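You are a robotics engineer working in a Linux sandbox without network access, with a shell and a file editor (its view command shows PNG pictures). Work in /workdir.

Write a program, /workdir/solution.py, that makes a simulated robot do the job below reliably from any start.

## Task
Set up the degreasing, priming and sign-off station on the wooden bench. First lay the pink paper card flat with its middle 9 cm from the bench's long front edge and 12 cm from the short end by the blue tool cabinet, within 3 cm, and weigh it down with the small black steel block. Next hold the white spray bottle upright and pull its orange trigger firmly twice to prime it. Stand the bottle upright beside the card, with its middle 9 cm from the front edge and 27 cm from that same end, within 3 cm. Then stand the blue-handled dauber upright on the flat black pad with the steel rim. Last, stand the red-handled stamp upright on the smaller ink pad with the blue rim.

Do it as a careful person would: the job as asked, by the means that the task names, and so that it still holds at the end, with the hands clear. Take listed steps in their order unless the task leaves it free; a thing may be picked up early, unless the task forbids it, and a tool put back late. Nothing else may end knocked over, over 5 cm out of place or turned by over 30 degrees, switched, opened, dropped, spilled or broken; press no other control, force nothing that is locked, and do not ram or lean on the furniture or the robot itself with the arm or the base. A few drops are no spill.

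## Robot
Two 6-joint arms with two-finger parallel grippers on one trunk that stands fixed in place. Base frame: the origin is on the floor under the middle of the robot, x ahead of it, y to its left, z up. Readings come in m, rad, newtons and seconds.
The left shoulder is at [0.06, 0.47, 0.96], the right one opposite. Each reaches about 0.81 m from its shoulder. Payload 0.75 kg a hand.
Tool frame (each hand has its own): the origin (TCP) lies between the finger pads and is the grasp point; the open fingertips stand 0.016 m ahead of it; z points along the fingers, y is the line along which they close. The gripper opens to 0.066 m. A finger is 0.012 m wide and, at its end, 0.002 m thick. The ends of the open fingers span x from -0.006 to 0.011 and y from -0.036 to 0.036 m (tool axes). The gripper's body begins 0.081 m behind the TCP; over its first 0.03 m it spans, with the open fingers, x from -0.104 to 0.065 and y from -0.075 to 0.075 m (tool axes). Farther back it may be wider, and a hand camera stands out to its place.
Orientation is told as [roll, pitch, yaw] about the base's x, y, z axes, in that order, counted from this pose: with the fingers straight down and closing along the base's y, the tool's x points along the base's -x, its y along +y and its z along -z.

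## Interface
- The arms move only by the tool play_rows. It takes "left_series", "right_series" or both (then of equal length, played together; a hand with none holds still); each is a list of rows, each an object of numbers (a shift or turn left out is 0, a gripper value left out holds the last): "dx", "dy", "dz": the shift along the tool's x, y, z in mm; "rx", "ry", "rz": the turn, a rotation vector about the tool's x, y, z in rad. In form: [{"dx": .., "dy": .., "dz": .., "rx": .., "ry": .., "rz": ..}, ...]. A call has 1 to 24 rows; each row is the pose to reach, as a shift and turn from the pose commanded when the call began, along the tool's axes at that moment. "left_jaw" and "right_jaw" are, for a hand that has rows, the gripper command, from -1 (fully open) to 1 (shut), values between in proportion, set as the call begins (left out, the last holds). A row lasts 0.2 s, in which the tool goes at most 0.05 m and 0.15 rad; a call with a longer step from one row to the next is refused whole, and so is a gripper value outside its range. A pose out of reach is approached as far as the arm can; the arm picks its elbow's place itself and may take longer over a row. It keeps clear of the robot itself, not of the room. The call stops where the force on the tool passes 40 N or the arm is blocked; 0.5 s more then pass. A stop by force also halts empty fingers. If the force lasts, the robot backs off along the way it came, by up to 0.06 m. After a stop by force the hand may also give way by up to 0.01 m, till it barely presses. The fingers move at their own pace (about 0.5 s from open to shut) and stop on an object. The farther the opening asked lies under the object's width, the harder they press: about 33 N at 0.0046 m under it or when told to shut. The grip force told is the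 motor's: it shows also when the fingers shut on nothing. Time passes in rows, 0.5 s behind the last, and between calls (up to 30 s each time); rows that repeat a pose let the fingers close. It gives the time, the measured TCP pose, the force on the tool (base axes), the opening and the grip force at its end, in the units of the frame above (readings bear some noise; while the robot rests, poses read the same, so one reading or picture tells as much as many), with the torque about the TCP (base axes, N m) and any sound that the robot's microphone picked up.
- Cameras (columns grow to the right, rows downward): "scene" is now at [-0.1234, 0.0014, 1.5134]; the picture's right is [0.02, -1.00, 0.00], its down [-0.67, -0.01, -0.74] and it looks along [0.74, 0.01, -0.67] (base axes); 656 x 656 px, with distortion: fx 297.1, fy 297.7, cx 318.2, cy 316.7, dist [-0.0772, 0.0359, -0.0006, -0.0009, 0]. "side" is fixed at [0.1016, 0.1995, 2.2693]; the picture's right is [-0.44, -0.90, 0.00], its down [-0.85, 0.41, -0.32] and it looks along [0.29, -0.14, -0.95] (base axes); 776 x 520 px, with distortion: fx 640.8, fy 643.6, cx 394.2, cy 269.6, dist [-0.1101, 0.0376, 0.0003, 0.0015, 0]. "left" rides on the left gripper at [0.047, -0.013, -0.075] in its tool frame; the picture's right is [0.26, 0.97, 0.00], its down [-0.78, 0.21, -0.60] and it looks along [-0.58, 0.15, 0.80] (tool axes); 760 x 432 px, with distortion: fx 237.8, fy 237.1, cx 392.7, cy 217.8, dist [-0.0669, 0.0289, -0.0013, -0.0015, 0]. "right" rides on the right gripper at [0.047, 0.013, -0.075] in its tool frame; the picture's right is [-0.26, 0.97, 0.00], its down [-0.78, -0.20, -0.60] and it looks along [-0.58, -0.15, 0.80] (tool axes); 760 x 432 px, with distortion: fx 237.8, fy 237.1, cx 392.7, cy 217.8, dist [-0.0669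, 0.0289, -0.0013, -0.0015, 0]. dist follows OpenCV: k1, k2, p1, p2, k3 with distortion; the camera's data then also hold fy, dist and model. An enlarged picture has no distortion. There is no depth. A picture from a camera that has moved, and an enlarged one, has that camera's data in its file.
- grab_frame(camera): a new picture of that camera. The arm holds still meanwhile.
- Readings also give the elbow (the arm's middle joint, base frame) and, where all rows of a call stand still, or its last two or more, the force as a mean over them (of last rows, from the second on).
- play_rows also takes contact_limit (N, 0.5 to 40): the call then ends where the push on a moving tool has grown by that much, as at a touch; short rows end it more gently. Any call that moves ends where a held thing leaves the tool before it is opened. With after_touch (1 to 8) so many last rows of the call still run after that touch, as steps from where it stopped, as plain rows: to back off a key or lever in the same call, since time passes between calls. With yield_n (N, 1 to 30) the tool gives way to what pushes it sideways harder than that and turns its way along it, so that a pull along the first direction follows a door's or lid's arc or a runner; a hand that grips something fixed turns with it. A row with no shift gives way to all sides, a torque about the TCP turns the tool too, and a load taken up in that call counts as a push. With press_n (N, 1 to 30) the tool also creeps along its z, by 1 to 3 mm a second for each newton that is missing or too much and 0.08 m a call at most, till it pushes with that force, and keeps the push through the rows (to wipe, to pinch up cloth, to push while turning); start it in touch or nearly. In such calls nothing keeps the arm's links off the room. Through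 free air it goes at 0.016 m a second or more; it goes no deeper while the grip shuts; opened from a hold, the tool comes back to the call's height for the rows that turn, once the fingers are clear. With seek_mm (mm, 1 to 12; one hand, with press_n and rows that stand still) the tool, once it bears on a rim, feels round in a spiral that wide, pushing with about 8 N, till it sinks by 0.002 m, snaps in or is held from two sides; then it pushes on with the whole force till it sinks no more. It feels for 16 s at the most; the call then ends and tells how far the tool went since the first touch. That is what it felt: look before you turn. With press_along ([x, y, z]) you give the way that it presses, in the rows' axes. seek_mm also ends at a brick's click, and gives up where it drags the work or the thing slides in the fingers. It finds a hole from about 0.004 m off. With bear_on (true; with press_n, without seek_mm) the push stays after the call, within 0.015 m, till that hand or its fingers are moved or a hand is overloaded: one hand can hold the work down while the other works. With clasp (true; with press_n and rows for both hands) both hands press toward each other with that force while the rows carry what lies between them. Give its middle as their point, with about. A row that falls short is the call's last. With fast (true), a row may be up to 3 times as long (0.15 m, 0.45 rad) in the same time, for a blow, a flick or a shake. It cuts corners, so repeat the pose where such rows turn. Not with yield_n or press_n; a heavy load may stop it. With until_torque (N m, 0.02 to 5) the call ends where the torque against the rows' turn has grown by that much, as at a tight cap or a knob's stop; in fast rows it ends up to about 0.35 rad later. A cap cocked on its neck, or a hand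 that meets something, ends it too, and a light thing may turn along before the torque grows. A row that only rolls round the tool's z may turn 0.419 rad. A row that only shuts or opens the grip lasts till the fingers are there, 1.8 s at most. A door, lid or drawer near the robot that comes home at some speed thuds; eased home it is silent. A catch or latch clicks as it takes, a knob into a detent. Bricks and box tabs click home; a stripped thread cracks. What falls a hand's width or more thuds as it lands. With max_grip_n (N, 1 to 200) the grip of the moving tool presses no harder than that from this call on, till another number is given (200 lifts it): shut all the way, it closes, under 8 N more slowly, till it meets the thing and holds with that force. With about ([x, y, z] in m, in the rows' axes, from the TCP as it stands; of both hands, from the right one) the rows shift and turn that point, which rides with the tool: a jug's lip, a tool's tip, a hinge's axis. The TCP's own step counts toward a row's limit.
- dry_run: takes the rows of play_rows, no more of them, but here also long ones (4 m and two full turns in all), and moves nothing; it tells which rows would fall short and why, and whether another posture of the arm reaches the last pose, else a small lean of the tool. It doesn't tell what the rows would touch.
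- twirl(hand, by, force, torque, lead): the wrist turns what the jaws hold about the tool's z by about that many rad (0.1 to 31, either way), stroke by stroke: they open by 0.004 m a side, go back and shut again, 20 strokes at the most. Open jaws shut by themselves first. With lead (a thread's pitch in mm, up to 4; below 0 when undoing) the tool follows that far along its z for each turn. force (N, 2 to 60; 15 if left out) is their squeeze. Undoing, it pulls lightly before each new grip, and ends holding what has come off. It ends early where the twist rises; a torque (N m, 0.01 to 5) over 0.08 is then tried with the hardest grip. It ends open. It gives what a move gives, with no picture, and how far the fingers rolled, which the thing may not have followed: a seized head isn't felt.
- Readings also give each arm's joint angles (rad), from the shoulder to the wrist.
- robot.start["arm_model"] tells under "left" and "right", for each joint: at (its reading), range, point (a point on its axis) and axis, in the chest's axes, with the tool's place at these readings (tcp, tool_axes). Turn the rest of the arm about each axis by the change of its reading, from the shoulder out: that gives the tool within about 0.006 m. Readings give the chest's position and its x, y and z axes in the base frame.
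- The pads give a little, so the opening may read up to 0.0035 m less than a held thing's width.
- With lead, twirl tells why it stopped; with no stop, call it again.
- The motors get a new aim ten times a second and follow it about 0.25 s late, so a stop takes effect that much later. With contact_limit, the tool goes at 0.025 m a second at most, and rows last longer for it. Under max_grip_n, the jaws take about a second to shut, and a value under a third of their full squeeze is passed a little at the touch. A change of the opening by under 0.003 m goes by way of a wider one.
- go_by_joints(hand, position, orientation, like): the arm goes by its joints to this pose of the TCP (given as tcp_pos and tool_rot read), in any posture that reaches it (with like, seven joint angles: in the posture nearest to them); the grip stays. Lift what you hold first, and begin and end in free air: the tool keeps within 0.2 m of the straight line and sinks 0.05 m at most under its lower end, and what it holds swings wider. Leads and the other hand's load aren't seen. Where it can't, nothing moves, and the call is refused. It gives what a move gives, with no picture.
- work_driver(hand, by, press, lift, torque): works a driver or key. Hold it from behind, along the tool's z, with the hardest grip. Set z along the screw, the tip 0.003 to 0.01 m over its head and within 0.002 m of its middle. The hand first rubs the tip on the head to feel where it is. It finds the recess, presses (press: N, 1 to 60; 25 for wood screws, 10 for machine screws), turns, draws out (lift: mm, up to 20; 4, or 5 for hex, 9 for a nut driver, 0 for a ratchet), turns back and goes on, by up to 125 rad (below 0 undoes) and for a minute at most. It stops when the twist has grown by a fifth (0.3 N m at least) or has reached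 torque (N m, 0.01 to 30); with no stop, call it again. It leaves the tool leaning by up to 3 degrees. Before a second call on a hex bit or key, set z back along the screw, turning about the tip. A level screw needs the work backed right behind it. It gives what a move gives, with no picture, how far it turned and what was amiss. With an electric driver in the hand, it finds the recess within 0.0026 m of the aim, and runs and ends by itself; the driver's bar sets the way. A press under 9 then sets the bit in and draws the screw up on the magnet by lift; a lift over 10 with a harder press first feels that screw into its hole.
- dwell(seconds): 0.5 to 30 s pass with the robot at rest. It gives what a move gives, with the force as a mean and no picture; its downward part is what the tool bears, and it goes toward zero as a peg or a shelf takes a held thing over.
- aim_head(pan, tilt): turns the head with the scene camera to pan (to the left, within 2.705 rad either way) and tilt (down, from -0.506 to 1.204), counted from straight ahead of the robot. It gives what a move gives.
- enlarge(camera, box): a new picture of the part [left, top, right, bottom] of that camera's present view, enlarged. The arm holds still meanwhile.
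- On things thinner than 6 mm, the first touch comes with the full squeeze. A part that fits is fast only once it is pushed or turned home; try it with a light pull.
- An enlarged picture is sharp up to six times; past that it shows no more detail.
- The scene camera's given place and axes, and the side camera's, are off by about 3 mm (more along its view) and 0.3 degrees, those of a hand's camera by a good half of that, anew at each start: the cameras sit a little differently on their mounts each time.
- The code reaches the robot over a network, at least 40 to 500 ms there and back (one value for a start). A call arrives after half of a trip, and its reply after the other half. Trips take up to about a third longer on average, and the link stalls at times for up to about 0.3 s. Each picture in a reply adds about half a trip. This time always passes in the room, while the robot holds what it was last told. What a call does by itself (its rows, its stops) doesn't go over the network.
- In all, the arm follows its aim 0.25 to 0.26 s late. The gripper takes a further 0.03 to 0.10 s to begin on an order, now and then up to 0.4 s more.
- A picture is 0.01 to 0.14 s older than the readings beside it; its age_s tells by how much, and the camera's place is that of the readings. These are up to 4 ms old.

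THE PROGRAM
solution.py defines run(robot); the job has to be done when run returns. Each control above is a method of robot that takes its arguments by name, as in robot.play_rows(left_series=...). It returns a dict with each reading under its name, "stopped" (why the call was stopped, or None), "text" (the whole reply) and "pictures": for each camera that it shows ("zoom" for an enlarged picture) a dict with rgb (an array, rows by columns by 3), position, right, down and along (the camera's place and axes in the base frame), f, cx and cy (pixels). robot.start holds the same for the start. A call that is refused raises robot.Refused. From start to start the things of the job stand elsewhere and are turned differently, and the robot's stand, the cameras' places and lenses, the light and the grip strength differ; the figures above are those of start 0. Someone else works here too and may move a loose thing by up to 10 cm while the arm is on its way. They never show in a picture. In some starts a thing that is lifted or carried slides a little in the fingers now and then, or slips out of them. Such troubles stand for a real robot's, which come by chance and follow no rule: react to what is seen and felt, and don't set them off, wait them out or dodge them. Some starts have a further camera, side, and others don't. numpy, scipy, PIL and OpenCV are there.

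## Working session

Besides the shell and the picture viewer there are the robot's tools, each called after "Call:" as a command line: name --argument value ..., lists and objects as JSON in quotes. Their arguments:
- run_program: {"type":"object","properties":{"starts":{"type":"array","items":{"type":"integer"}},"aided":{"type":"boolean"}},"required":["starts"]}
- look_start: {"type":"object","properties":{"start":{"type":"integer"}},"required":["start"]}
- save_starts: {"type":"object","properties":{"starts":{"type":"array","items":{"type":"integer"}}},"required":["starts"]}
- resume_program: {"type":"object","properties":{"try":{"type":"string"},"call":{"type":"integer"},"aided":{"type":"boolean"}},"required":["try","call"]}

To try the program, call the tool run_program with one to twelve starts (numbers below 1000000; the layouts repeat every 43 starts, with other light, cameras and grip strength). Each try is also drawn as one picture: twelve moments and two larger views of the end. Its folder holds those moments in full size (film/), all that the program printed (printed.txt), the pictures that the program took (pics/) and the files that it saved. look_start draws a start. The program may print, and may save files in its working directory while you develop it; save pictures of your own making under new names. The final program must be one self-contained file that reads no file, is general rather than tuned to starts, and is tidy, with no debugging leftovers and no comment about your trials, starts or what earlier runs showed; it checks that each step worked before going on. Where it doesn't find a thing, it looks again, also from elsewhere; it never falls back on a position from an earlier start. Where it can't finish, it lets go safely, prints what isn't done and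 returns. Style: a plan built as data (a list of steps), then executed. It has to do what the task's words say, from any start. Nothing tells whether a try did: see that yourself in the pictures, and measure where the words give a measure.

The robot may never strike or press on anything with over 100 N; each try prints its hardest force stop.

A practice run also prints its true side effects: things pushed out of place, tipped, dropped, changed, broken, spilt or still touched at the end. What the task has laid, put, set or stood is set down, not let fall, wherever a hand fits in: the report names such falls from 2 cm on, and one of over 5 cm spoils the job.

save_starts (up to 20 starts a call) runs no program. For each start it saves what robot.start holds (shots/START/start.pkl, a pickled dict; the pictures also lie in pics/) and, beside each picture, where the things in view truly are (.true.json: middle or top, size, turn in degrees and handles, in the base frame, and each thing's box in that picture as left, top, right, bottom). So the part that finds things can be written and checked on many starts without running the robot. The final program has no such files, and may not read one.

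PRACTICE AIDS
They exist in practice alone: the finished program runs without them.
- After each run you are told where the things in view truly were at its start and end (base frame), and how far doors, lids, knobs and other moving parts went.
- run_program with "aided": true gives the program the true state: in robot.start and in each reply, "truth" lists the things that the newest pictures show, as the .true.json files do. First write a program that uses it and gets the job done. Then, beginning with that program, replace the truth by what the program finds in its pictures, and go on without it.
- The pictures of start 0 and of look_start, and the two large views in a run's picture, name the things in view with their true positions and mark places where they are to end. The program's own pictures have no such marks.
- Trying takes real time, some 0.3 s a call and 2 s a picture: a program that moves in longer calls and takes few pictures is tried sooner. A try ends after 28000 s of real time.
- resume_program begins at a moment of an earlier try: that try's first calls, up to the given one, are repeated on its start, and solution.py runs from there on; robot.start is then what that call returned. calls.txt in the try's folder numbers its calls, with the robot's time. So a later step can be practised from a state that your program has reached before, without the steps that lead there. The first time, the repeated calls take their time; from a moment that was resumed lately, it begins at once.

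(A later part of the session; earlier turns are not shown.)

View /workdir/runs/062_start187/film.png

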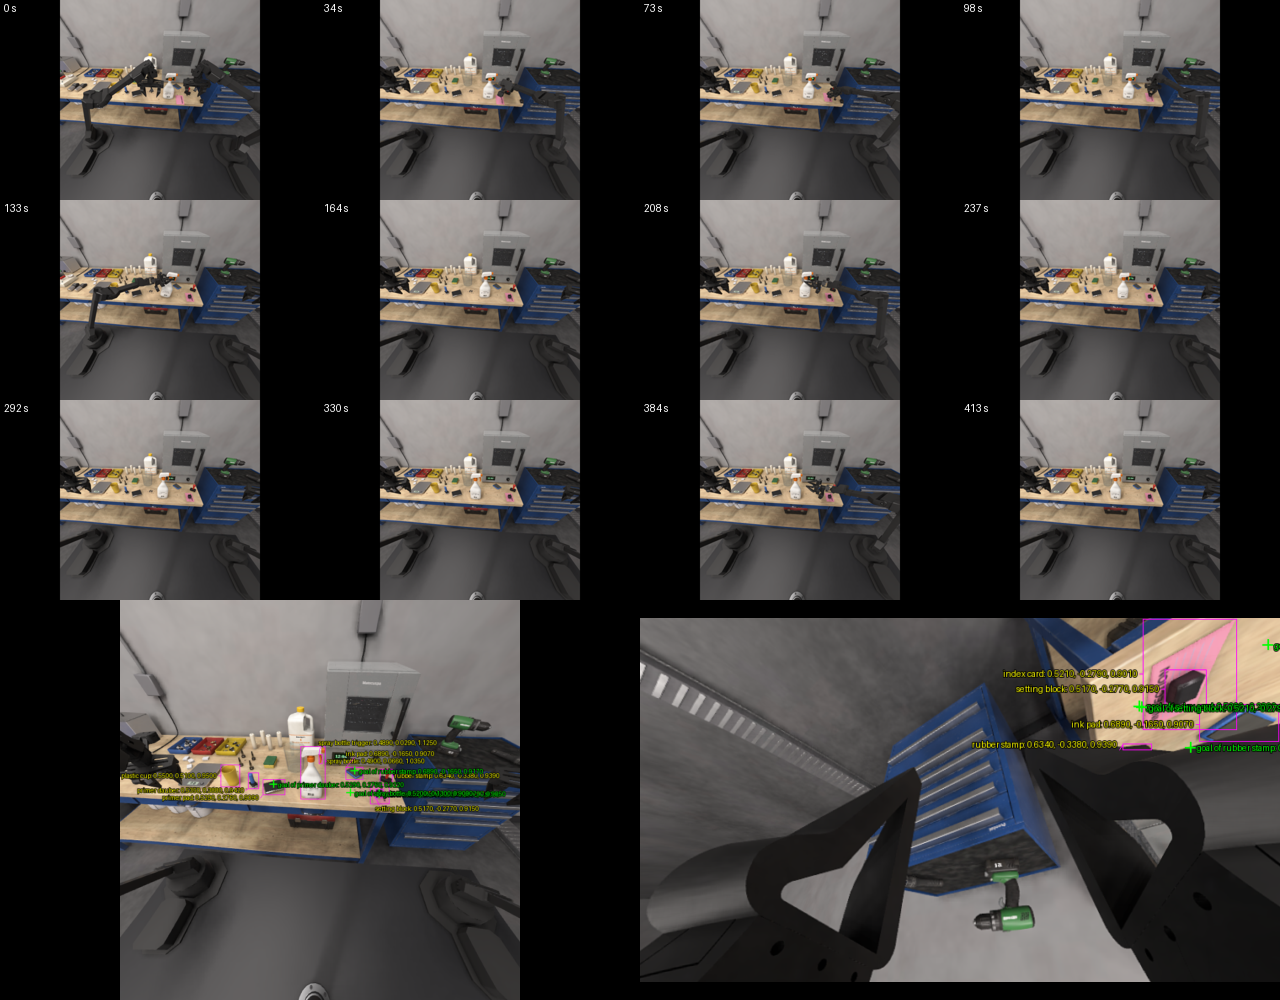

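```bash
cd /workdir && ls dev && wc -l dev/p[0-9]_*.py && mkdir -p dev_bak12 && cp dev/p[0-9]_*.py dev_bak12/ && md5sum /tmp/clean_043.py dev_bak10/clean_043.txt
```

```text
base0.py
build.sh
dbg.py
ed.py
err1.py
kin0.py
lag.py
lag2.py
lib.py
looks.py
m1.py
mf.py
mont.py
ov1.py
ov2.py
ov3.py
p0_head.py
p1_geom.py
p2_view.py
p3_things.py
p4_arm.py
p5_room.py
p6_handle.py
p7_steps.py
reg1.py
reg2.py
regs.pkl
t1.py
t10.py
t11.py
t12.py
t13.py
t14.py
t15.py
t16.py
t17.py
t18.py
t19.py
t2.py
t20.py
t21.py
t22.py
t23.py
t24.py
t25.py
t26.py
t27.py
t28.py
t29.py
t3.py
t30.py
t31.py
t32.py
t33.py
t34.py
t35.py
t36.py
t37.py
t38.py
t39.py
t4.py
t40.py
t41.py
t42.py
t43.py
t44.py
t45.py
t46.py
t47.py
t48.py
t49.py
t5.py
t50.py
t51.py
t52.py
t53.py
t54.py
t6.py
t7.py
t8.py
t9.py
tr.sh
tr2.sh
x1.py
x10.py
x11.py
x12.py
x13.py
x14.py
x15.py
x2.py
x3.py
x4.py
x5.py
x6.py
x7.py
x8.py
x9.py
   40 dev/p0_head.py
   93 dev/p1_geom.py
  228 dev/p2_view.py
  264 dev/p3_things.py
  344 dev/p4_arm.py
  325 dev/p5_room.py
  413 dev/p6_handle.py
  345 dev/p7_steps.py
 2052 total
dab83c7a963bbee4122f2f96595ce83f  /tmp/clean_043.py
dab83c7a963bbee4122f2f96595ce83f  dev_bak10/clean_043.txt
```

```bash
cd /workdir && cat dev/p5_*.py
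```

```text
# ---------------------------------------------------------------- the room

GOOD_FIT = 0.4
NOTABLE_SHIFT = 0.012
FREE_MARGIN = 0.025
SEEN, HIDDEN, GONE = "seen", "hidden", "gone"


class Room:
    """What is known of the bench and of the things on it, and where that leaves the arms free to go."""

    def __init__(self, robot):
        self.link = Link(robot)
        self.arms = self.link.arms
        self.things = make_things()
        self.head = View(robot.start["pictures"]["scene"])
        self.bench, self.grain = None, None
        self.fixed = [("trunk", Block.spanning(Pose(np.zeros(3)), *TRUNK))]
        self.random = np.random.default_rng(1)
        self.finished, self.given_up, self.setbacks, self.pulls = [], [], Counter(), 0

    def other(self, arm):
        return self.arms["left" if arm.side == "right" else "right"]

    def nearest_arm(self, place):
        return min(self.arms.values(), key=lambda arm: length(arm.shoulder - place))

    def holder(self, thing):
        return next((arm for arm in self.arms.values() if arm.held is thing), None)

    def known(self, *but):
        """The things whose places are known."""
        return [thing for thing in self.things.values() if thing.pose is not None and thing not in but]

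    def missing(self):
        return [thing for thing in self.things.values() if thing.pose is None]

    def loose(self, *but):
        return [thing for thing in self.known(*but) if not self.holder(thing)]

    def obstacles(self, *but):
        """Names and boxes of all that is in the room, apart from the arms."""
        return self.fixed + [(thing.name, block) for thing in self.known(*but) for block in thing.blocks()]

    # Looking.

    def zoom(self, points):
        """An enlarged picture of these points from the head, with the arms marked as hiding what is behind them."""
        pixels = self.head.project(points)
        half = np.clip(np.ptp(pixels, axis=0).max() / 2, 54, 320)
        middle = np.clip((pixels.min(0) + pixels.max(0)) / 2, half, np.array(self.head.rgb.shape[1::-1]) - half)
        view = self.link.picture("scene", [int(edge) for edge in (*(middle - half), *(middle + half))])
        for arm in self.arms.values():
            self.hide(view, arm)
        if self.bench:
            view.balance_on(self.bench)
        return view

    @staticmethod
    def hide(view, arm):
        middles, radii = arm.spheres(arm.joints, finger_spheres(arm.gap))
        depths = (middles[0] - view.pose.p) @ view.pose.R[:, 2]
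        for pixel, radius, depth in zip(view.project(middles[0]), radii + 0.012, depths):
            if depth > radius:
                cv2.circle(view.hidden, pixel.astype(int).tolist(), int(view.focal[0] * radius / depth), 1, -1)

    def zoom_on_bench(self, start=0.0, end=0.88):
        return self.zoom(self.bench.apply(corners((-0.02, 0.3), (start - 0.01, end), (0.0,))))

    def find_bench(self):
        for pan, tilt in (None, None), (0.0, 0.75), (-0.2, 0.85), (0.2, 0.65):
            if pan is not None:
                self.link.call("aim_head", pan=pan, tilt=tilt)
                self.head = self.link.picture("scene")
            try:
                return find_bench(self.zoom(corners(*WORK_SPACE)))
            except Trouble:
                continue
        raise Trouble("the bench was not found")

    def survey(self):
        """Draws both arms back, then finds the bench, maps its grain and finds the things."""
        for arm in self.arms.values():
            arm.follow([np.r_[arm.joints[0], arm.REST[1:]], arm.REST])
        self.bench = self.find_bench()
        self.fixed += [(name, Block.spanning(self.bench, *ranges)) for name, ranges in FURNISHINGS.items()]
        self.grain = GrainMap(self.bench)
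        self.take_stock()

    def take_stock(self):
        """With the arms drawn back, finds all things anew from the head, and from the hands what it does not show."""
        overview = self.zoom_on_bench()
        close_views = [self.zoom_on_bench(start, start + 0.3) for start in (0.0, 0.29, 0.58)]
        for view in (*close_views, overview):
            self.grain.add(view)
        for thing in self.loose():
            thing.pose = upright([*thing.pose.p[:2], self.support(thing, thing.pose.p)], thing.pose.yaw)
        for thing in [thing for thing in self.loose() if self.recheck(overview, thing) == GONE]:
            thing.pose = None
        for thing in self.missing():
            thing.pose = self.search(overview, thing)
        for view, thing in itertools.product(close_views, self.loose()):
            if view.sample(thing.pose.apply(thing.points)[None])[1].mean() > 0.7:
                self.recheck(view, thing)
        for thing in self.missing():
            self.scout(thing)
        for thing in self.known():
            thing.first_seen = thing.first_seen or thing.pose

    def support(self, thing, place):
        """The height of whatever the thing would stand on at this place."""
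        tops = [other.height for other in self.loose(thing)
                if other.flat and not thing.flat and other.foot().distance(np.r_[place[:2], other.pose.p[2]]) < 1e-3]
        return self.bench.p[2] + max(tops, default=0.0)

    def search(self, view, thing, least_fit=0.3):
        """The pose at which the picture shows the thing, near its old one if that is known; None if there is none."""
        others, sightings = self.known(thing), []
        for place in spot(view, thing, self.bench, others):
            guess = upright([*place[:2], self.support(thing, place)], 0.0)
            sighting = fit_thing(view, thing, guess, self.bench, others, any_turn=True)
            x, y, _ = self.bench.inverse().apply(sighting.pose.p)
            in_view = sighting.in_view > (0.2 if sighting.fit > 0.6 else 0.3)
            if 0 < x < OVEN_FRONT - 0.015 and y > 0 and in_view and sighting.fit > least_fit:
                sightings.append(sighting)
        return max(sightings, key=lambda sighting: sighting.fit * sighting.breadth).pose if sightings else None

    def recheck(self, view, thing, refine=True):
        """Tells whether the thing is SEEN at about its place, HIDDEN, or GONE from there, and puts its place right.

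        Without `refine`, its place is changed only if the picture plainly shows another.
        """
        others = self.known(thing)
        silhouette = Silhouette(view, thing, thing.pose, self.bench, others, slack=0.025)
        expected = silhouette.sighting(thing.pose)
        if expected.in_view < 0.1:
            return HIDDEN
        found = fit_thing(view, thing, thing.pose, self.bench, others)
        shift = length(found.pose.p - thing.pose.p)
        better = silhouette.score(thing.pose) < 0.7 * silhouette.score(found.pose)
        plain = min(expected.in_view, found.in_view) > 0.3
        if plain and found.fit > GOOD_FIT and shift < 0.028:
            notable = shift > NOTABLE_SHIFT or abs(np.sin(found.pose.yaw - thing.pose.yaw)) > 0.5
            if refine or (better and notable and not thing.tall):
                thing.pose = found.pose
            return SEEN
        if shift < 0.008 and max(expected.fit, found.fit) > GOOD_FIT:
            return SEEN if expected.fit > GOOD_FIT else HIDDEN
        if (expected.in_view > 0.2 and expected.fit < 0.2) or (plain and (better or found.fit < GOOD_FIT)):
            return GONE
        return HIDDEN

    def track_down(self, thing, view=None, needed=True):
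        """Checks the thing's place from the head and, if it is not there, looks for it nearby, also in this view."""
        overview = self.zoom_on_bench()
        sight = self.recheck(overview, thing)
        if sight == SEEN or (sight == HIDDEN and not view):
            return sight
        pose = self.search(overview, thing, 0.5) or (view and not thing.tall and self.search(view, thing, 0.5))
        if pose:
            thing.pose = pose
            return SEEN
        if needed or sight == GONE:
            thing.pose = None
            raise Trouble(f"the {thing.name} is no longer at its place")
        return HIDDEN

    def look(self, arm):
        return arm.look(self.grain, [hull for thing in self.known() for hull in thing.hulls()])

    def watch(self, arm, target=None, view=None):
        """Looks from the hand at what it holds and at what is near. Tells whether the target was seen.

        Raises Moved if one of the other things has changed its place.
        """
        view = view or self.look(arm)
        if arm.held and not arm.held.tall:
            self.measure_slide(view, arm)
            view = view.covered(arm.held.hulls(arm.held.pose.shifted(-UP * arm.slid)), margin=8)
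        sight = HIDDEN
        if target:
            sight = self.recheck(view, target)
            if sight == GONE:
                sight = self.track_down(target, view)
        for thing in self.loose(target):
            before = thing.pose.p
            if length(before - view.pose.p) < 0.32 and self.recheck(view, thing, refine=False) == GONE:
                self.track_down(thing, view, needed=False)
            if length(thing.pose.p - before) > NOTABLE_SHIFT:
                raise Moved(f"the {thing.name} is not where it was")
        return sight == SEEN

    def measure_slide(self, view, arm):
        """Notes how far the held thing has slid down in the fingers."""
        thing, slides = arm.held, np.arange(0, 0.025, 0.002)
        silhouette = Silhouette(view, thing, thing.pose, self.bench, self.known(thing), slack=0.03)
        scores = np.array([silhouette.score(thing.pose.shifted(-UP * slide)) for slide in slides])
        arm.slid = slides[np.argmax(scores >= scores.max() - 0.1 * abs(scores.max()))]

    def take_bearings(self, arm, joints):
        """Finds out where the hand truly is, from places near these joints that show it much of the bench."""
        grain = self.grain.points[::12, ::12][self.grain.known[::12, ::12] > 0]
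        view = arm.picture()
        trials = joints + self.random.uniform(-0.5, 0.5, (400, 6))
        trials = trials[(arm.leeway(trials) > 0.08) & (self.clearance(arm, trials, arm.gap) > 0.06)]
        shown = []
        for trial in trials:
            eye = arm.pose_at(trial) * arm.mount
            shown.append((view.placed(eye).sample(grain[None])[1] & (length(grain - eye.p) < 0.42)).sum())
        for trial in trials[np.argsort(shown)[:-4:-1]]:
            self.travel(arm, trial)
            self.look(arm)
            if arm.strayed < 0.1:
                return
        raise Trouble(f"the {arm.side} hand cannot tell where it is")

    def look_from(self, arm, joints):
        """Goes to these joints and looks from the hand, after taking bearings if need be."""
        for bearings_first in (False, True) if np.isfinite(arm.strayed) else (True,):
            if bearings_first:
                self.take_bearings(arm, joints)
            self.travel(arm, joints)
            view = self.look(arm)
            if arm.strayed < 0.6:
                return view
        raise Trouble(f"the {arm.side} hand cannot tell where it is")

    def scout(self, thing):
        """Looks for a thing that the head does not show from the hands, high over the bench."""
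        for along, heading in itertools.product((0.15, 0.4, 0.65), (0.0, 0.7, -0.7)):
            if thing.pose is not None:
                return
            vantage = Pose(self.bench.apply([0.03, along - 0.15 * heading, 0.33]), tool_turn(heading, 0.9, True))
            arm = self.nearest_arm(vantage.p)
            joints = arm.trace(vantage, 0.0)
            if joints is not None and self.clearance(arm, joints, OPEN)[0] > FREE_MARGIN:
                arm.set_gap(OPEN)
                self.travel(arm, joints[0])
                thing.pose = self.search(self.look(arm), thing, GOOD_FIT)
                self.park(arm)

    # Keeping clear.

    def clearance(self, arm, joints, gap, near=(), moved=None):
        """How far the arm keeps from everything at each set of joints.

        The fingers may come close to what `near` names. `moved` is a thing that will have left its present place.
        """
        middles, radii = arm.spheres(joints, finger_spheres(gap))
        body = len(radii) - 2 * len(FINGER_SPHERES)
        radii[:body] += 0.003
        clear = np.full(len(middles), np.inf)
        for name, block in self.obstacles(moved, arm.held):
            part = slice(body if name in near else None)
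            clear = np.minimum(clear, (block.distance(middles[:, part]) - radii[part]).min(1))
        other = self.other(arm)
        if not other.at_rest:
            theirs, their_radii = other.spheres(other.joints, finger_spheres(other.gap))
            apart = length(middles[:, :, None] - theirs[0]) - radii[:, None] - their_radii
            clear = np.minimum(clear, apart.min((1, 2)))
        return clear

    def route(self, arm, goal):
        """A free way for the empty hand to these joints, found by growing a tree from each end."""
        start, weights = arm.joints, np.array([0.5, 0.5, 0.4, 0.15, 0.2, 0.08])
        ends = np.array([start, goal])
        end_clearances = np.minimum(self.clearance(arm, ends, arm.gap) - 0.003, FREE_MARGIN)

        def is_free(a, b):
            path = np.linspace(a, b, int(length((b - a) * weights) / 0.012) + 2)
            from_ends = length((path[:, None] - ends) * weights)
            needed = np.minimum((end_clearances + 0.15 * from_ends).min(1), FREE_MARGIN)
            return (self.clearance(arm, path, arm.gap) > needed).all()

        def branch(tree, index):
            return [] if index is None else branch(tree, tree[index][1]) + [tree[index][0]]

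        def nearest(tree, joints):
            return int(np.argmin([length((node - joints) * weights) for node, _ in tree]))

        def seedling(root):
            """A tree whose first branch leads from a narrow place out into the open."""
            tree = [(root, None)]
            for _ in range(20):
                trials = tree[-1][0] + 0.02 * unit(self.random.normal(size=(80, 6))) / weights
                space = np.minimum(self.clearance(arm, trials, arm.gap), 2 * FREE_MARGIN) * (arm.leeway(trials) > 0)
                node = trials[np.argmax(space - 0.2 * length((trials - arm.REST) * weights))]
                if is_free(tree[-1][0], node):
                    tree.append((node, len(tree) - 1))
            return tree

        if is_free(start, goal):
            return np.linspace(start, goal, 8)[1:]
        trees, path = (seedling(start), seedling(goal)), None
        for count in range(600):
            tree, far_tree = trees[count % 2], trees[1 - count % 2]
            aim = np.clip(ends[self.random.integers(2)] + self.random.normal(size=6) * [0.4, 0.5, 0.4, 0.7, 0.5, 0.7],
                          arm.LOW + 0.1, arm.HIGH - 0.1)
            index = nearest(tree, aim)
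            stride = aim - tree[index][0]
            node = tree[index][0] + stride * min(1.0, self.random.uniform(0.04, 0.25) / length(stride * weights))
            if is_free(tree[index][0], node):
                tree.append((node, index))
                far_index = nearest(far_tree, node)
                if is_free(node, far_tree[far_index][0]):
                    path = branch(tree, len(tree) - 1) + branch(far_tree, far_index)[::-1]
                    path = path[::-1] if count % 2 else path
                    break
        if path is None:
            raise Trouble(f"no free way was found for the {arm.side} arm")
        path = np.vstack([np.linspace(a, b, 8) for a, b in zip(path, path[1:])])
        for _ in range(40):
            i, j = np.sort(self.random.choice(len(path), 2, replace=False))
            if is_free(path[i], path[j]):
                path[i:j + 1] = np.linspace(path[i], path[j], j - i + 1)
        return path[1:]

    def travel(self, arm, goal):
        if np.abs(arm.joints - goal).max() > 0.06:
            arm.follow(self.route(arm, goal))

    def park(self, arm):
        self.travel(arm, arm.REST)
```

```bash
cd /workdir && cat dev/p6_*.py
```

```text
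# ---------------------------------------------------------------- planning a move

STAND_OFF = Pose(np.array([0.0, 0.0, -0.06]))
DRAW_BACK = Pose(np.array([0.0, 0.0, -0.045]))
SLIDE_ALLOWANCE = 0.012
DRAG_PRESS = 6.0
UNDERFOOT = ("bench", "card")
ALL_ROUND = tuple(range(0, 360, 10))
DETOURS = 0, 0.015, -0.015, 0.03, -0.03, 0.06, -0.06, 0.1, -0.1


@dataclass
class Hold:
    """How a thing is held, and how high over the bench it is carried.

    The fingers meet it at `height` over one of the `spots` of its foot, with the TCP `depth` short of that point.
    They come from one of the `headings` and `tilts`, in degrees. `weight` is given for a thing that bends the arm.
    `lanes` are distances from the bench's front edge at which the thing may be carried along that edge.
    """
    height: float
    depth: float
    width: float
    tilts: tuple
    headings: tuple
    lifts: tuple = (0.026, 0.045, 0.017)
    cameras_on_top: tuple = (False, True)
    spots: tuple = ((0.0, 0.0),)
    weight: float = 0.0
    lanes: tuple = ()

    def grips(self):
        """A stack of poses of the tool in the thing's frame."""
        turns = [tool_turn(np.radians(heading), np.radians(tilt), on_top)
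                 for heading, tilt, on_top in itertools.product(self.headings, self.tilts, self.cameras_on_top)]
        return stack([Pose(np.array([*spot, self.height]) - axes @ self.contact, axes)
                      for axes in turns for spot in self.spots])

    @property
    def contact(self):
        return np.array([FINGERTIP[0], 0.0, self.depth])

    @property
    def opening(self):
        return min(self.width + 0.028, OPEN)

    @property
    def release(self):
        return min(self.width + 0.018, OPEN)


HOLDS = {
    "block": Hold(0.015, 0.006, 0.03, (0, 15, 30, 45), (0, 180)),
    "ink pad": Hold(0.008, 0.011, 0.06, (0, 15, 30, 38), (0, 180), (0.026, 0.045, 0.017, 0.052),
                    spots=((0, 0), (-0.02, 0), (0.02, 0))),
    "stamp": Hold(0.066, 0.002, 0.026, (15, 30, 38, 45, 52, 60, 66, 75), ALL_ROUND),
    "dauber": Hold(0.062, 0.002, 0.022, (15, 30, 45, 60), ALL_ROUND),
    "bottle": Hold(0.194, 0.005, 0.027, (80, 90), (-30, -20, -10, 0, 10, 20, 30, 172, 180, 188), (0.024, 0.045),
                   (True,), weight=6.0),
}
# Taken wherever the hand fits in: deep between the fingers, a round knob has room to slide without slipping out.
DEEP_HOLDS = {"stamp": replace(HOLDS["stamp"], height=0.061, depth=-0.008, width=0.024)}
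# The bottle is carried by its neck, where the collar stops it if it slides. For priming it is held by the collar,
# which is level with the push on the trigger, so that the push does not swing it.
BY_COLLAR = replace(HOLDS["bottle"], height=0.208, width=0.031, headings=(-20, -10, 0, 10, 20), lifts=(0.02,))
# The same holds, for taking a thing round the others where there is no way between them.
ROUNDABOUT = {name: replace(hold, lanes=(0.02, 0.0, -0.02)) for name, hold in HOLDS.items()}
# How a flat thing is dragged under the fingertips.
DRAGS = {
    "card": Hold(0.001, 0.016, 0.004, (30,), ALL_ROUND, (0.0,), (False,), ((0, 0), (0, -0.016), (0, 0.016))),
    "ink pad": Hold(0.013, 0.016, 0.004, (30, 43), ALL_ROUND, (0.0,), spots=((0, 0), (-0.02, 0), (0.02, 0))),
}


@dataclass
class Move:
    """Which arm takes a thing in which grip, where it is to be left, and its poses on the way to above there."""
    arm: Arm
    hold: Hold
    grip: Pose
    goal: Pose
    way: Pose = None


def comfort(room, arm, tools, gap, back=STAND_OFF, near=(), moved=None, weight=0.0):
    """How well the arm can work at each of a stack of tool poses, about 1 at best; minus infinity where it cannot."""
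    keys = np.c_[tools.p, tools.R[:, 0], tools.R[:, 2]].round(4) + 0.0
    _, distinct, copies = np.unique(keys, axis=0, return_index=True, return_inverse=True)
    tools = tools[distinct]
    at, before = arm.joints_for(tools), arm.joints_for(tools * back)
    looking_down = -tools.R[:, 2] @ arm.mount.R[:, 2]
    leeway = np.minimum(arm.leeway(at), arm.leeway(before))
    able = (leeway > 0.03) & (np.abs(at - before).max(1) < 1.0) & (looking_down > 0.2)
    clear = np.zeros(len(at))
    if able.any():
        clear[able] = np.minimum(room.clearance(arm, at[able], gap, (*near, *UNDERFOOT), moved),
                                 room.clearance(arm, before[able], gap, near, moved))
    strain = ramp(at[:, 2], 1.2, 0.7) * (0.1 + 0.2 * weight)
    score = 0.5 * ramp(clear, 0, 0.03) + 0.25 * ramp(leeway, 0, 0.3) + 0.25 * ramp(looking_down, 0.2, 0.85) - strain
    return np.where(clear > 0.003, score, -np.inf)[copies.ravel()]


def keeps_clear(clearances, margin):
    """Whether a way with these clearances keeps its margin, as far as its two ends allow."""
    widening = 0.001 * np.arange(len(clearances)) - 0.002
    needed = np.minimum(clearances[0] + widening, (clearances[-1] + widening)[::-1])
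    return (clearances > np.minimum(needed, margin)).all()


def elbow_room(room, thing, pose):
    """How far the thing at this pose is from the others that stand as high, and from the furnishings."""
    others = [other.foot() for other in room.known(thing)
              if other.name not in UNDERFOOT and other.pose.p[2] + other.height > pose.p[2] + 0.003]
    others += [block for name, block in room.fixed if name in ("oven", "jug", "cup")]
    return min(thing.foot(pose).spacing(other) for other in others)


def headroom(room, thing, pose):
    """How far the thing keeps from the furnishings while it is lowered to this pose."""
    skin = pose.apply(np.vstack([thing.skin, thing.skin + UP * 0.026]))
    return min(block.distance(skin).min() for name, block in room.fixed if name not in UNDERFOOT)


def free_ways(room, thing, goal, lift, lanes=()):
    """Stacks of poses that take the thing at this height over the bench to above the goal, touching nothing."""
    level = max(max(room.support(thing, thing.pose.p), goal.p[2]) + min(lift, 0.026), room.bench.p[2] + lift)
    first, last = (upright([*pose.p[:2], level], pose.yaw) for pose in (thing.pose, goal))
    blocks = [block for name, block in room.obstacles(thing) if name not in UNDERFOOT]
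    half_way, to_bench = first.nudged(first.twist_to(last) / 2), room.bench.inverse()
    aside = unit(np.cross(UP, last.p - first.p + [1e-6, 0, 0]))
    routes = [[half_way.shifted(aside * detour)] for detour in DETOURS
              if not detour or to_bench.apply(half_way.p + aside * detour)[:2].min() > 0.035]
    routes += [[Pose(room.bench.apply([lane, *to_bench.apply(end.p)[1:]]), half_way.R) for end in (first, last)]
               for lane in lanes]
    ways = []
    for stops in routes:
        legs = (between(a, b, 0.008)[1:] for a, b in zip([first, *stops], [*stops, last]))
        poses = stack([first, *itertools.chain(*legs)])
        skin = (poses[:, None] * Pose(thing.skin - UP * np.clip(lift - 0.014, 0.0, SLIDE_ALLOWANCE))).p
        close = [block for block in blocks if block.distance(poses.p).min() < thing.radius + thing.height + 0.02]
        clearances = np.min([block.distance(skin).min(1) for block in close] + [np.ones(len(skin))], axis=0)
        if keeps_clear(clearances, 0.006 if lift == 0 else 0.012):
            ways.append(poses)
    return ways


def path_along(room, thing, move, way):
    """The joints with which the move's arm takes the thing along this way; None if it cannot."""
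    arm, hold = move.arm, move.hold
    tools = way * move.grip
    if hold.weight:
        wanted, tools = tools[-1], arm.outward(tools, arm.joints_for(thing.pose * move.grip)[0, 1])
        if length(tools[-1].p - wanted.p) > 0.006:
            return None
    path = arm.trace(tools, 0.0)
    if path is None:
        return None
    clearances = room.clearance(arm, path, hold.width, UNDERFOOT, thing)
    return path if clearances.min() > 0 and keeps_clear(clearances, 0.012) else None


def rated_moves(room, thing, arm, hold, grips, goals):
    """(score, number of the goal, Move) for all grips and goals at which this arm can take and leave the thing."""
    places = stack([goal for goal, _ in goals])
    taking = (np.ones(1) if arm.held is thing else
              comfort(room, arm, thing.pose * grips, hold.opening, near=[thing.name], weight=hold.weight))
    grips, taking = grips[np.isfinite(taking)], taking[np.isfinite(taking)]
    if not len(taking):
        return []
    off_centre = length((grips * Pose(hold.contact)).p[:, :2])
    taking = taking - 3 * off_centre + room.random.normal(size=len(taking)) * min(0.08 * room.setbacks.total(), 0.2)
    goal_index, grip_index = np.indices((len(goals), len(taking))).reshape(2, -1)
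    tools = places[goal_index] * grips[grip_index]
    leaving = comfort(room, arm, tools, hold.release, DRAW_BACK, moved=thing, weight=hold.weight)
    swing = np.abs(arm.joints_for(tools) - arm.joints_for(thing.pose * grips)[grip_index]).max(1)
    scores = (np.minimum(leaving, taking[grip_index]) + (leaving + taking[grip_index]) / 2 - 0.06 * swing
              + np.array([liking for _, liking in goals])[goal_index])
    return [(scores[n], goal_index[n], Move(arm, hold, grips[grip_index[n]], places[goal_index[n]]))
            for n in np.flatnonzero(np.isfinite(scores) & (swing < 2.6))]


def choose_move(room, thing, goals, holds=HOLDS, arms=None):
    """The best way to take the thing to one of the goals, which are (pose, liking) pairs."""
    hold, holder = holds[thing.name], room.holder(thing)
    if holds is HOLDS and thing.name in DEEP_HOLDS:
        with suppress(NoWay):
            return choose_move(room, thing, goals, DEEP_HOLDS, arms)
    arms, grips = ([holder], holder.grip[None]) if holder else (arms or room.arms.values(), hold.grips())
    goals = [(goal, liking + 80 * min(space - 0.015, 0.0)) for goal, liking in goals
             if elbow_room(room, thing, goal) > 0.004 and (space := headroom(room, thing, goal)) > 0.005]
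    choices = sorted((choice for arm in arms if goals for choice in rated_moves(room, thing, arm, hold, grips, goals)),
                     key=lambda choice: -choice[0])
    ranks = np.unique(np.geomspace(1, len(choices), 70).round().astype(int)) if choices else []
    for lift in hold.lifts:
        ways = {}
        for _, number, move in (choices[rank - 1] for rank in ranks):
            if number not in ways:
                ways[number] = free_ways(room, thing, move.goal, lift, hold.lanes)
            move.way = next((way for way in ways[number] if path_along(room, thing, move, way) is not None), None)
            if move.way:
                return move
    raise NoWay(f"no way was found to move the {thing.name}")


def goals_about(place, yaws, shifts=(), cost=12.0):
    """Goals at this place and at these distances round it, liked the less the farther off they are."""
    offsets = [np.zeros(3)] + [turn(UP * angle)[:, 0] * shift for shift in shifts for angle in np.arange(8) * np.pi / 4]
    return [(upright(place + offset, yaw), -cost * length(offset)) for offset in offsets for yaw in yaws]


# ---------------------------------------------------------------- picking up and setting down

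def reach_for(room, thing, move, clear_by=0.0):
    """Brings the open hand to its grip in stages, and looks before each."""
    arm, gap, planned = move.arm, move.hold.opening, thing.pose
    room.park(room.other(arm))
    far = arm.joints_for(stack([thing.pose * move.grip * Pose(STAND_OFF.p * share) for share in (2.0, 1.5, 1.0)]))
    usable = (arm.leeway(far) > 0) & (np.abs(far - far[-1]).max(1) < 1.0)
    if abs(arm.gap - gap) > 0.004:
        arm.set_gap(gap)
    view = room.look_from(arm, far[np.argmax(np.minimum(room.clearance(arm, far, gap), 0.04) * usable)])
    for share, within, blocked_at in (0.9, 0.007, 0.03), (0.35, 0.0025, 0.02), (clear_by, 0.002, 0.008):
        if thing.tall and share > 0.3:
            room.track_down(thing)
        seen, view = room.watch(arm, thing, view), None
        change = planned.twist_to(thing.pose)
        if length(change[:3]) > 0.015 or length(change[3:]) > 0.35:
            raise Moved(f"the {thing.name} is not where it was")
        if not seen and not thing.tall and share > 0.3:
            raise Trouble(f"the {arm.side} hand does not see the {thing.name}")
        arm.settle(thing.pose * move.grip * Pose(STAND_OFF.p * share), within * np.array([1, 1, 1.6]), blocked_at)


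def note_home(thing):
    """Notes where a thing that is about to be moved belongs."""
    unmoved = length(thing.pose.p - thing.first_seen.p) < NOTABLE_SHIFT
    thing.home = thing.home or (thing.pose if unmoved else thing.first_seen)


def pick_up(room, thing, move):
    """Grips the thing and lifts it to the height of its way."""
    arm, hold = move.arm, move.hold
    reach_for(room, thing, move)
    note_home(thing)
    arm.set_gap(0.0)
    if abs(arm.gap - hold.width) > 0.008:
        arm.set_gap(hold.opening)
        raise Trouble(f"the grip on the {thing.name} failed")
    in_hand = arm.pose.inverse() * thing.pose
    arm.grip = in_hand.shifted([0, -in_hand.apply(UP * hold.height)[1], 0]).inverse()
    arm.held, arm.held_gap, arm.slid = thing, arm.gap, 0.0
    lifted = between(arm.pose, arm.pose.shifted(UP * (move.way.p[0, 2] - thing.pose.p[2])))
    if hold.weight:
        arm.follow(arm.joints_for(arm.outward(lifted, arm.joints[1])), 0.04, sag=arm.sag + arm.bearing(hold.weight))
    else:
        arm.move(lifted[-1])


def carry(room, thing, move):
    """Takes the thing along its way, after picking it up if need be. A light one is looked at every so often."""
    arm = move.arm
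    if arm.held is not thing:
        pick_up(room, thing, move)
    if move.hold.weight:
        return arm.follow(arm.joints_for(arm.outward(move.way * arm.grip, arm.joints[1])), 0.1)
    count = len(move.way.p)
    for stretch in np.array_split(np.arange(count), count // 10 + 1):
        room.watch(arm)
        poses = move.way[stretch].shifted(UP * arm.slid)
        path = arm.trace(poses * arm.grip, leeway=-0.08)
        if path is None or room.clearance(arm, path, arm.gap, UNDERFOOT).min() < -0.005:
            raise Trouble(f"the {arm.side} arm cannot take the {thing.name} any farther")
        shortfall = poses.p[0, 2] - thing.pose.p[2]
        if shortfall > 0.006:
            arm.move(arm.pose.shifted(UP * shortfall))
        arm.follow(path, 0.1)
    room.watch(arm)


def set_down(room, arm, goal=None):
    """Lowers the held thing until it stands, at the goal or else right below, then lets go and draws back."""
    thing, hold = arm.held, HOLDS[arm.held.name]
    if goal is None:
        goal = upright([*thing.pose.p[:2], room.support(thing, thing.pose.p)], thing.pose.yaw)
    else:
        arm.settle(goal.shifted(UP * (0.014 + arm.slid)) * arm.grip, np.array([0.0025, 0.0025, 0.01]))
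    sag = arm.sag - arm.bearing(hold.weight)
    for aim in np.arange(arm.slid - 0.005, -0.018, -0.006):
        arm.move(goal.shifted(UP * aim) * arm.grip, 0.025, sag=sag)
        height = thing.pose.p[2] - goal.p[2]
        if height - aim > (0.002 if height < 0.004 else 0.012):
            break
    if height - aim > 0.01:
        arm.move(arm.pose, sag=sag)
    thing.pose, arm.held = upright([*thing.pose.p[:2], goal.p[2]], thing.pose.yaw), None
    arm.set_gap(hold.release)
    arm.move(arm.pose * DRAW_BACK, sag=sag)
    if thing.tall:
        room.track_down(thing)
    elif not room.watch(arm, thing):
        room.park(arm)
        room.take_stock()


def shift(room, thing, move):
    carry(room, thing, move)
    set_down(room, move.arm, None if move.hold.weight else move.goal)


def drag(room, thing, move):
    """Slides a flat thing over the bench under two fingertips, and looks and corrects until it is at the goal."""
    reach_for(room, thing, move, clear_by=0.2)
    note_home(thing)
    arm, unloaded = move.arm, move.arm.sag
    arm.move(thing.pose * move.grip, 0.02, sag=unloaded - arm.bearing(DRAG_PRESS))
    try:
        for _ in range(4):
            move.grip = thing.pose.inverse() * arm.pose
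            on_top = (np.abs(move.grip.apply(FINGERTIP)) < thing.foot().half - 0.004)[:2].all()
            if length(thing.pose.p - move.goal.p) < 0.004 or not on_top:
                break
            ways = free_ways(room, thing, upright(move.goal.p, thing.pose.yaw), 0.0)
            path = next((path for way in ways if (path := path_along(room, thing, move, way)) is not None), None)
            if path is None:
                break
            arm.follow(path, 0.05)
            thing.pose = upright([*(arm.pose * move.grip.inverse()).p[:2], thing.pose.p[2]], thing.pose.yaw)
            if not room.watch(arm, thing):
                break
    finally:
        arm.move(arm.pose.shifted(UP * 0.004), sag=unloaded)
        arm.move(arm.pose.shifted(UP * 0.045))
    if not room.watch(arm, thing):
        raise Trouble(f"the {thing.name} is not to be seen")


def way_aside(room, thing, kept_free=(), holds=HOLDS, toward=None):
    """The move to a near and roomy spot where the thing can be gripped again, clear of the card and of these boxes.

    A standing thing stays on its side of the bottle's place if it can, so that the bottle will not cut it off.
    With `toward`, the spot is as near to that place as can be, and within reach of the arm that is nearest to there.
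    """
    def side_of_bottle(place):
        return room.bench.inverse().apply(place)[1] > BOTTLE_PLACE[1]

    def can_grip(arm, goal):
        spare_reach = unit(goal.p - arm.shoulder) * [1, 1, 0] * (0.0 if holds is HOLDS else 0.015)
        return comfort(room, arm, goal.shifted(spare_reach) * grips, gap, moved=thing).max() > 0

    spots = level_grid(room.bench, np.arange(0.04, 0.29, 0.02), np.arange(0.04, 0.8, 0.02)).reshape(-1, 3)
    kept_free = [*kept_free, *(other.foot() for other in room.known(thing) if other.name == "card")]
    near, takers = (thing.pose.p, room.arms.values()) if toward is None else (toward, [room.nearest_arm(toward)])
    angles, goals = (0.0, -0.5, 0.5) if holds is HOLDS else (0.0,), []
    for place, angle in itertools.product(spots[length(spots - thing.pose.p) < 0.3], angles):
        goal = upright(place, thing.pose.yaw + angle)
        spacing = min([elbow_room(room, thing, goal), *map(thing.foot(goal).spacing, kept_free)])
        if spacing > 0.015 and room.bench.inverse().apply(goal.apply(thing.points))[:, :2].min() > 0.012:
            stretch = max(length(place - room.nearest_arm(place).shoulder), 0.55)
            cut_off = not thing.flat and toward is None and side_of_bottle(place) != side_of_bottle(near)
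            effort = length(place - near) + stretch + 0.03 * abs(angle) + 0.25 * cut_off
            goals.append((goal, 15 * min(spacing, 0.04) - 3 * effort))
    grips, gap = HOLDS[thing.name].grips(), HOLDS[thing.name].opening
    in_reach = ((goal, liking) for goal, liking in sorted(goals, key=lambda goal: -goal[1])
                if any(can_grip(arm, goal) for arm in takers))
    while batch := list(itertools.islice(in_reach, 40)):
        with suppress(NoWay):
            return choose_move(room, thing, batch, holds)
    raise NoWay(f"no spot was found to set the {thing.name} aside")


def set_aside(room, thing, kept_free):
    """Lifts the thing out of these boxes. A flat one is first dragged to where it can be gripped, if need be."""
    def choose():
        return way_aside(room, thing, [*kept_free, *kept_for_later(room)])

    try:
        move = choose()
    except NoWay:
        if thing.name not in DRAGS:
            raise
        drag(room, thing, way_aside(room, thing, holds=DRAGS))
        move = choose()
    shift(room, thing, move)


def make_way(room, thing, choose, *spared):
    """The move that `choose()` finds for the thing, after as few others as it takes have been set aside."""
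    movable = [other for other in room.loose(thing, *spared, *room.finished)
               if other.name in ("stamp", "dauber", "block", "ink pad") and length(other.pose.p - thing.pose.p) < 0.4]
    counts = range(1 if room.holder(thing) else 4)
    for blockers in (some for count in counts for some in itertools.combinations(movable, count)):
        poses = [blocker.pose for blocker in blockers]
        try:
            for blocker in blockers:
                blocker.pose = None
            move = choose()
        except NoWay:
            continue
        finally:
            for blocker, pose in zip(blockers, poses):
                blocker.pose = pose
        for blocker in blockers:
            set_aside(room, blocker, [*map(thing.foot, move.way[::3]), thing.foot(move.goal)])
        return choose() if blockers else move
    raise NoWay(f"no way was found to move the {thing.name}")


def kept_for_later(room):
    """Boxes round the bottle's way to its place and round the ink pad's own place."""
    bottle, pad = room.things["bottle"], room.things["ink pad"]
    goal = upright(room.bench.apply([*BOTTLE_PLACE, 0]), bottle.pose.yaw)
    return [bottle.foot(pose) for pose in between(bottle.pose, goal, 0.04)] + [pad.foot(pad.home)]
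```

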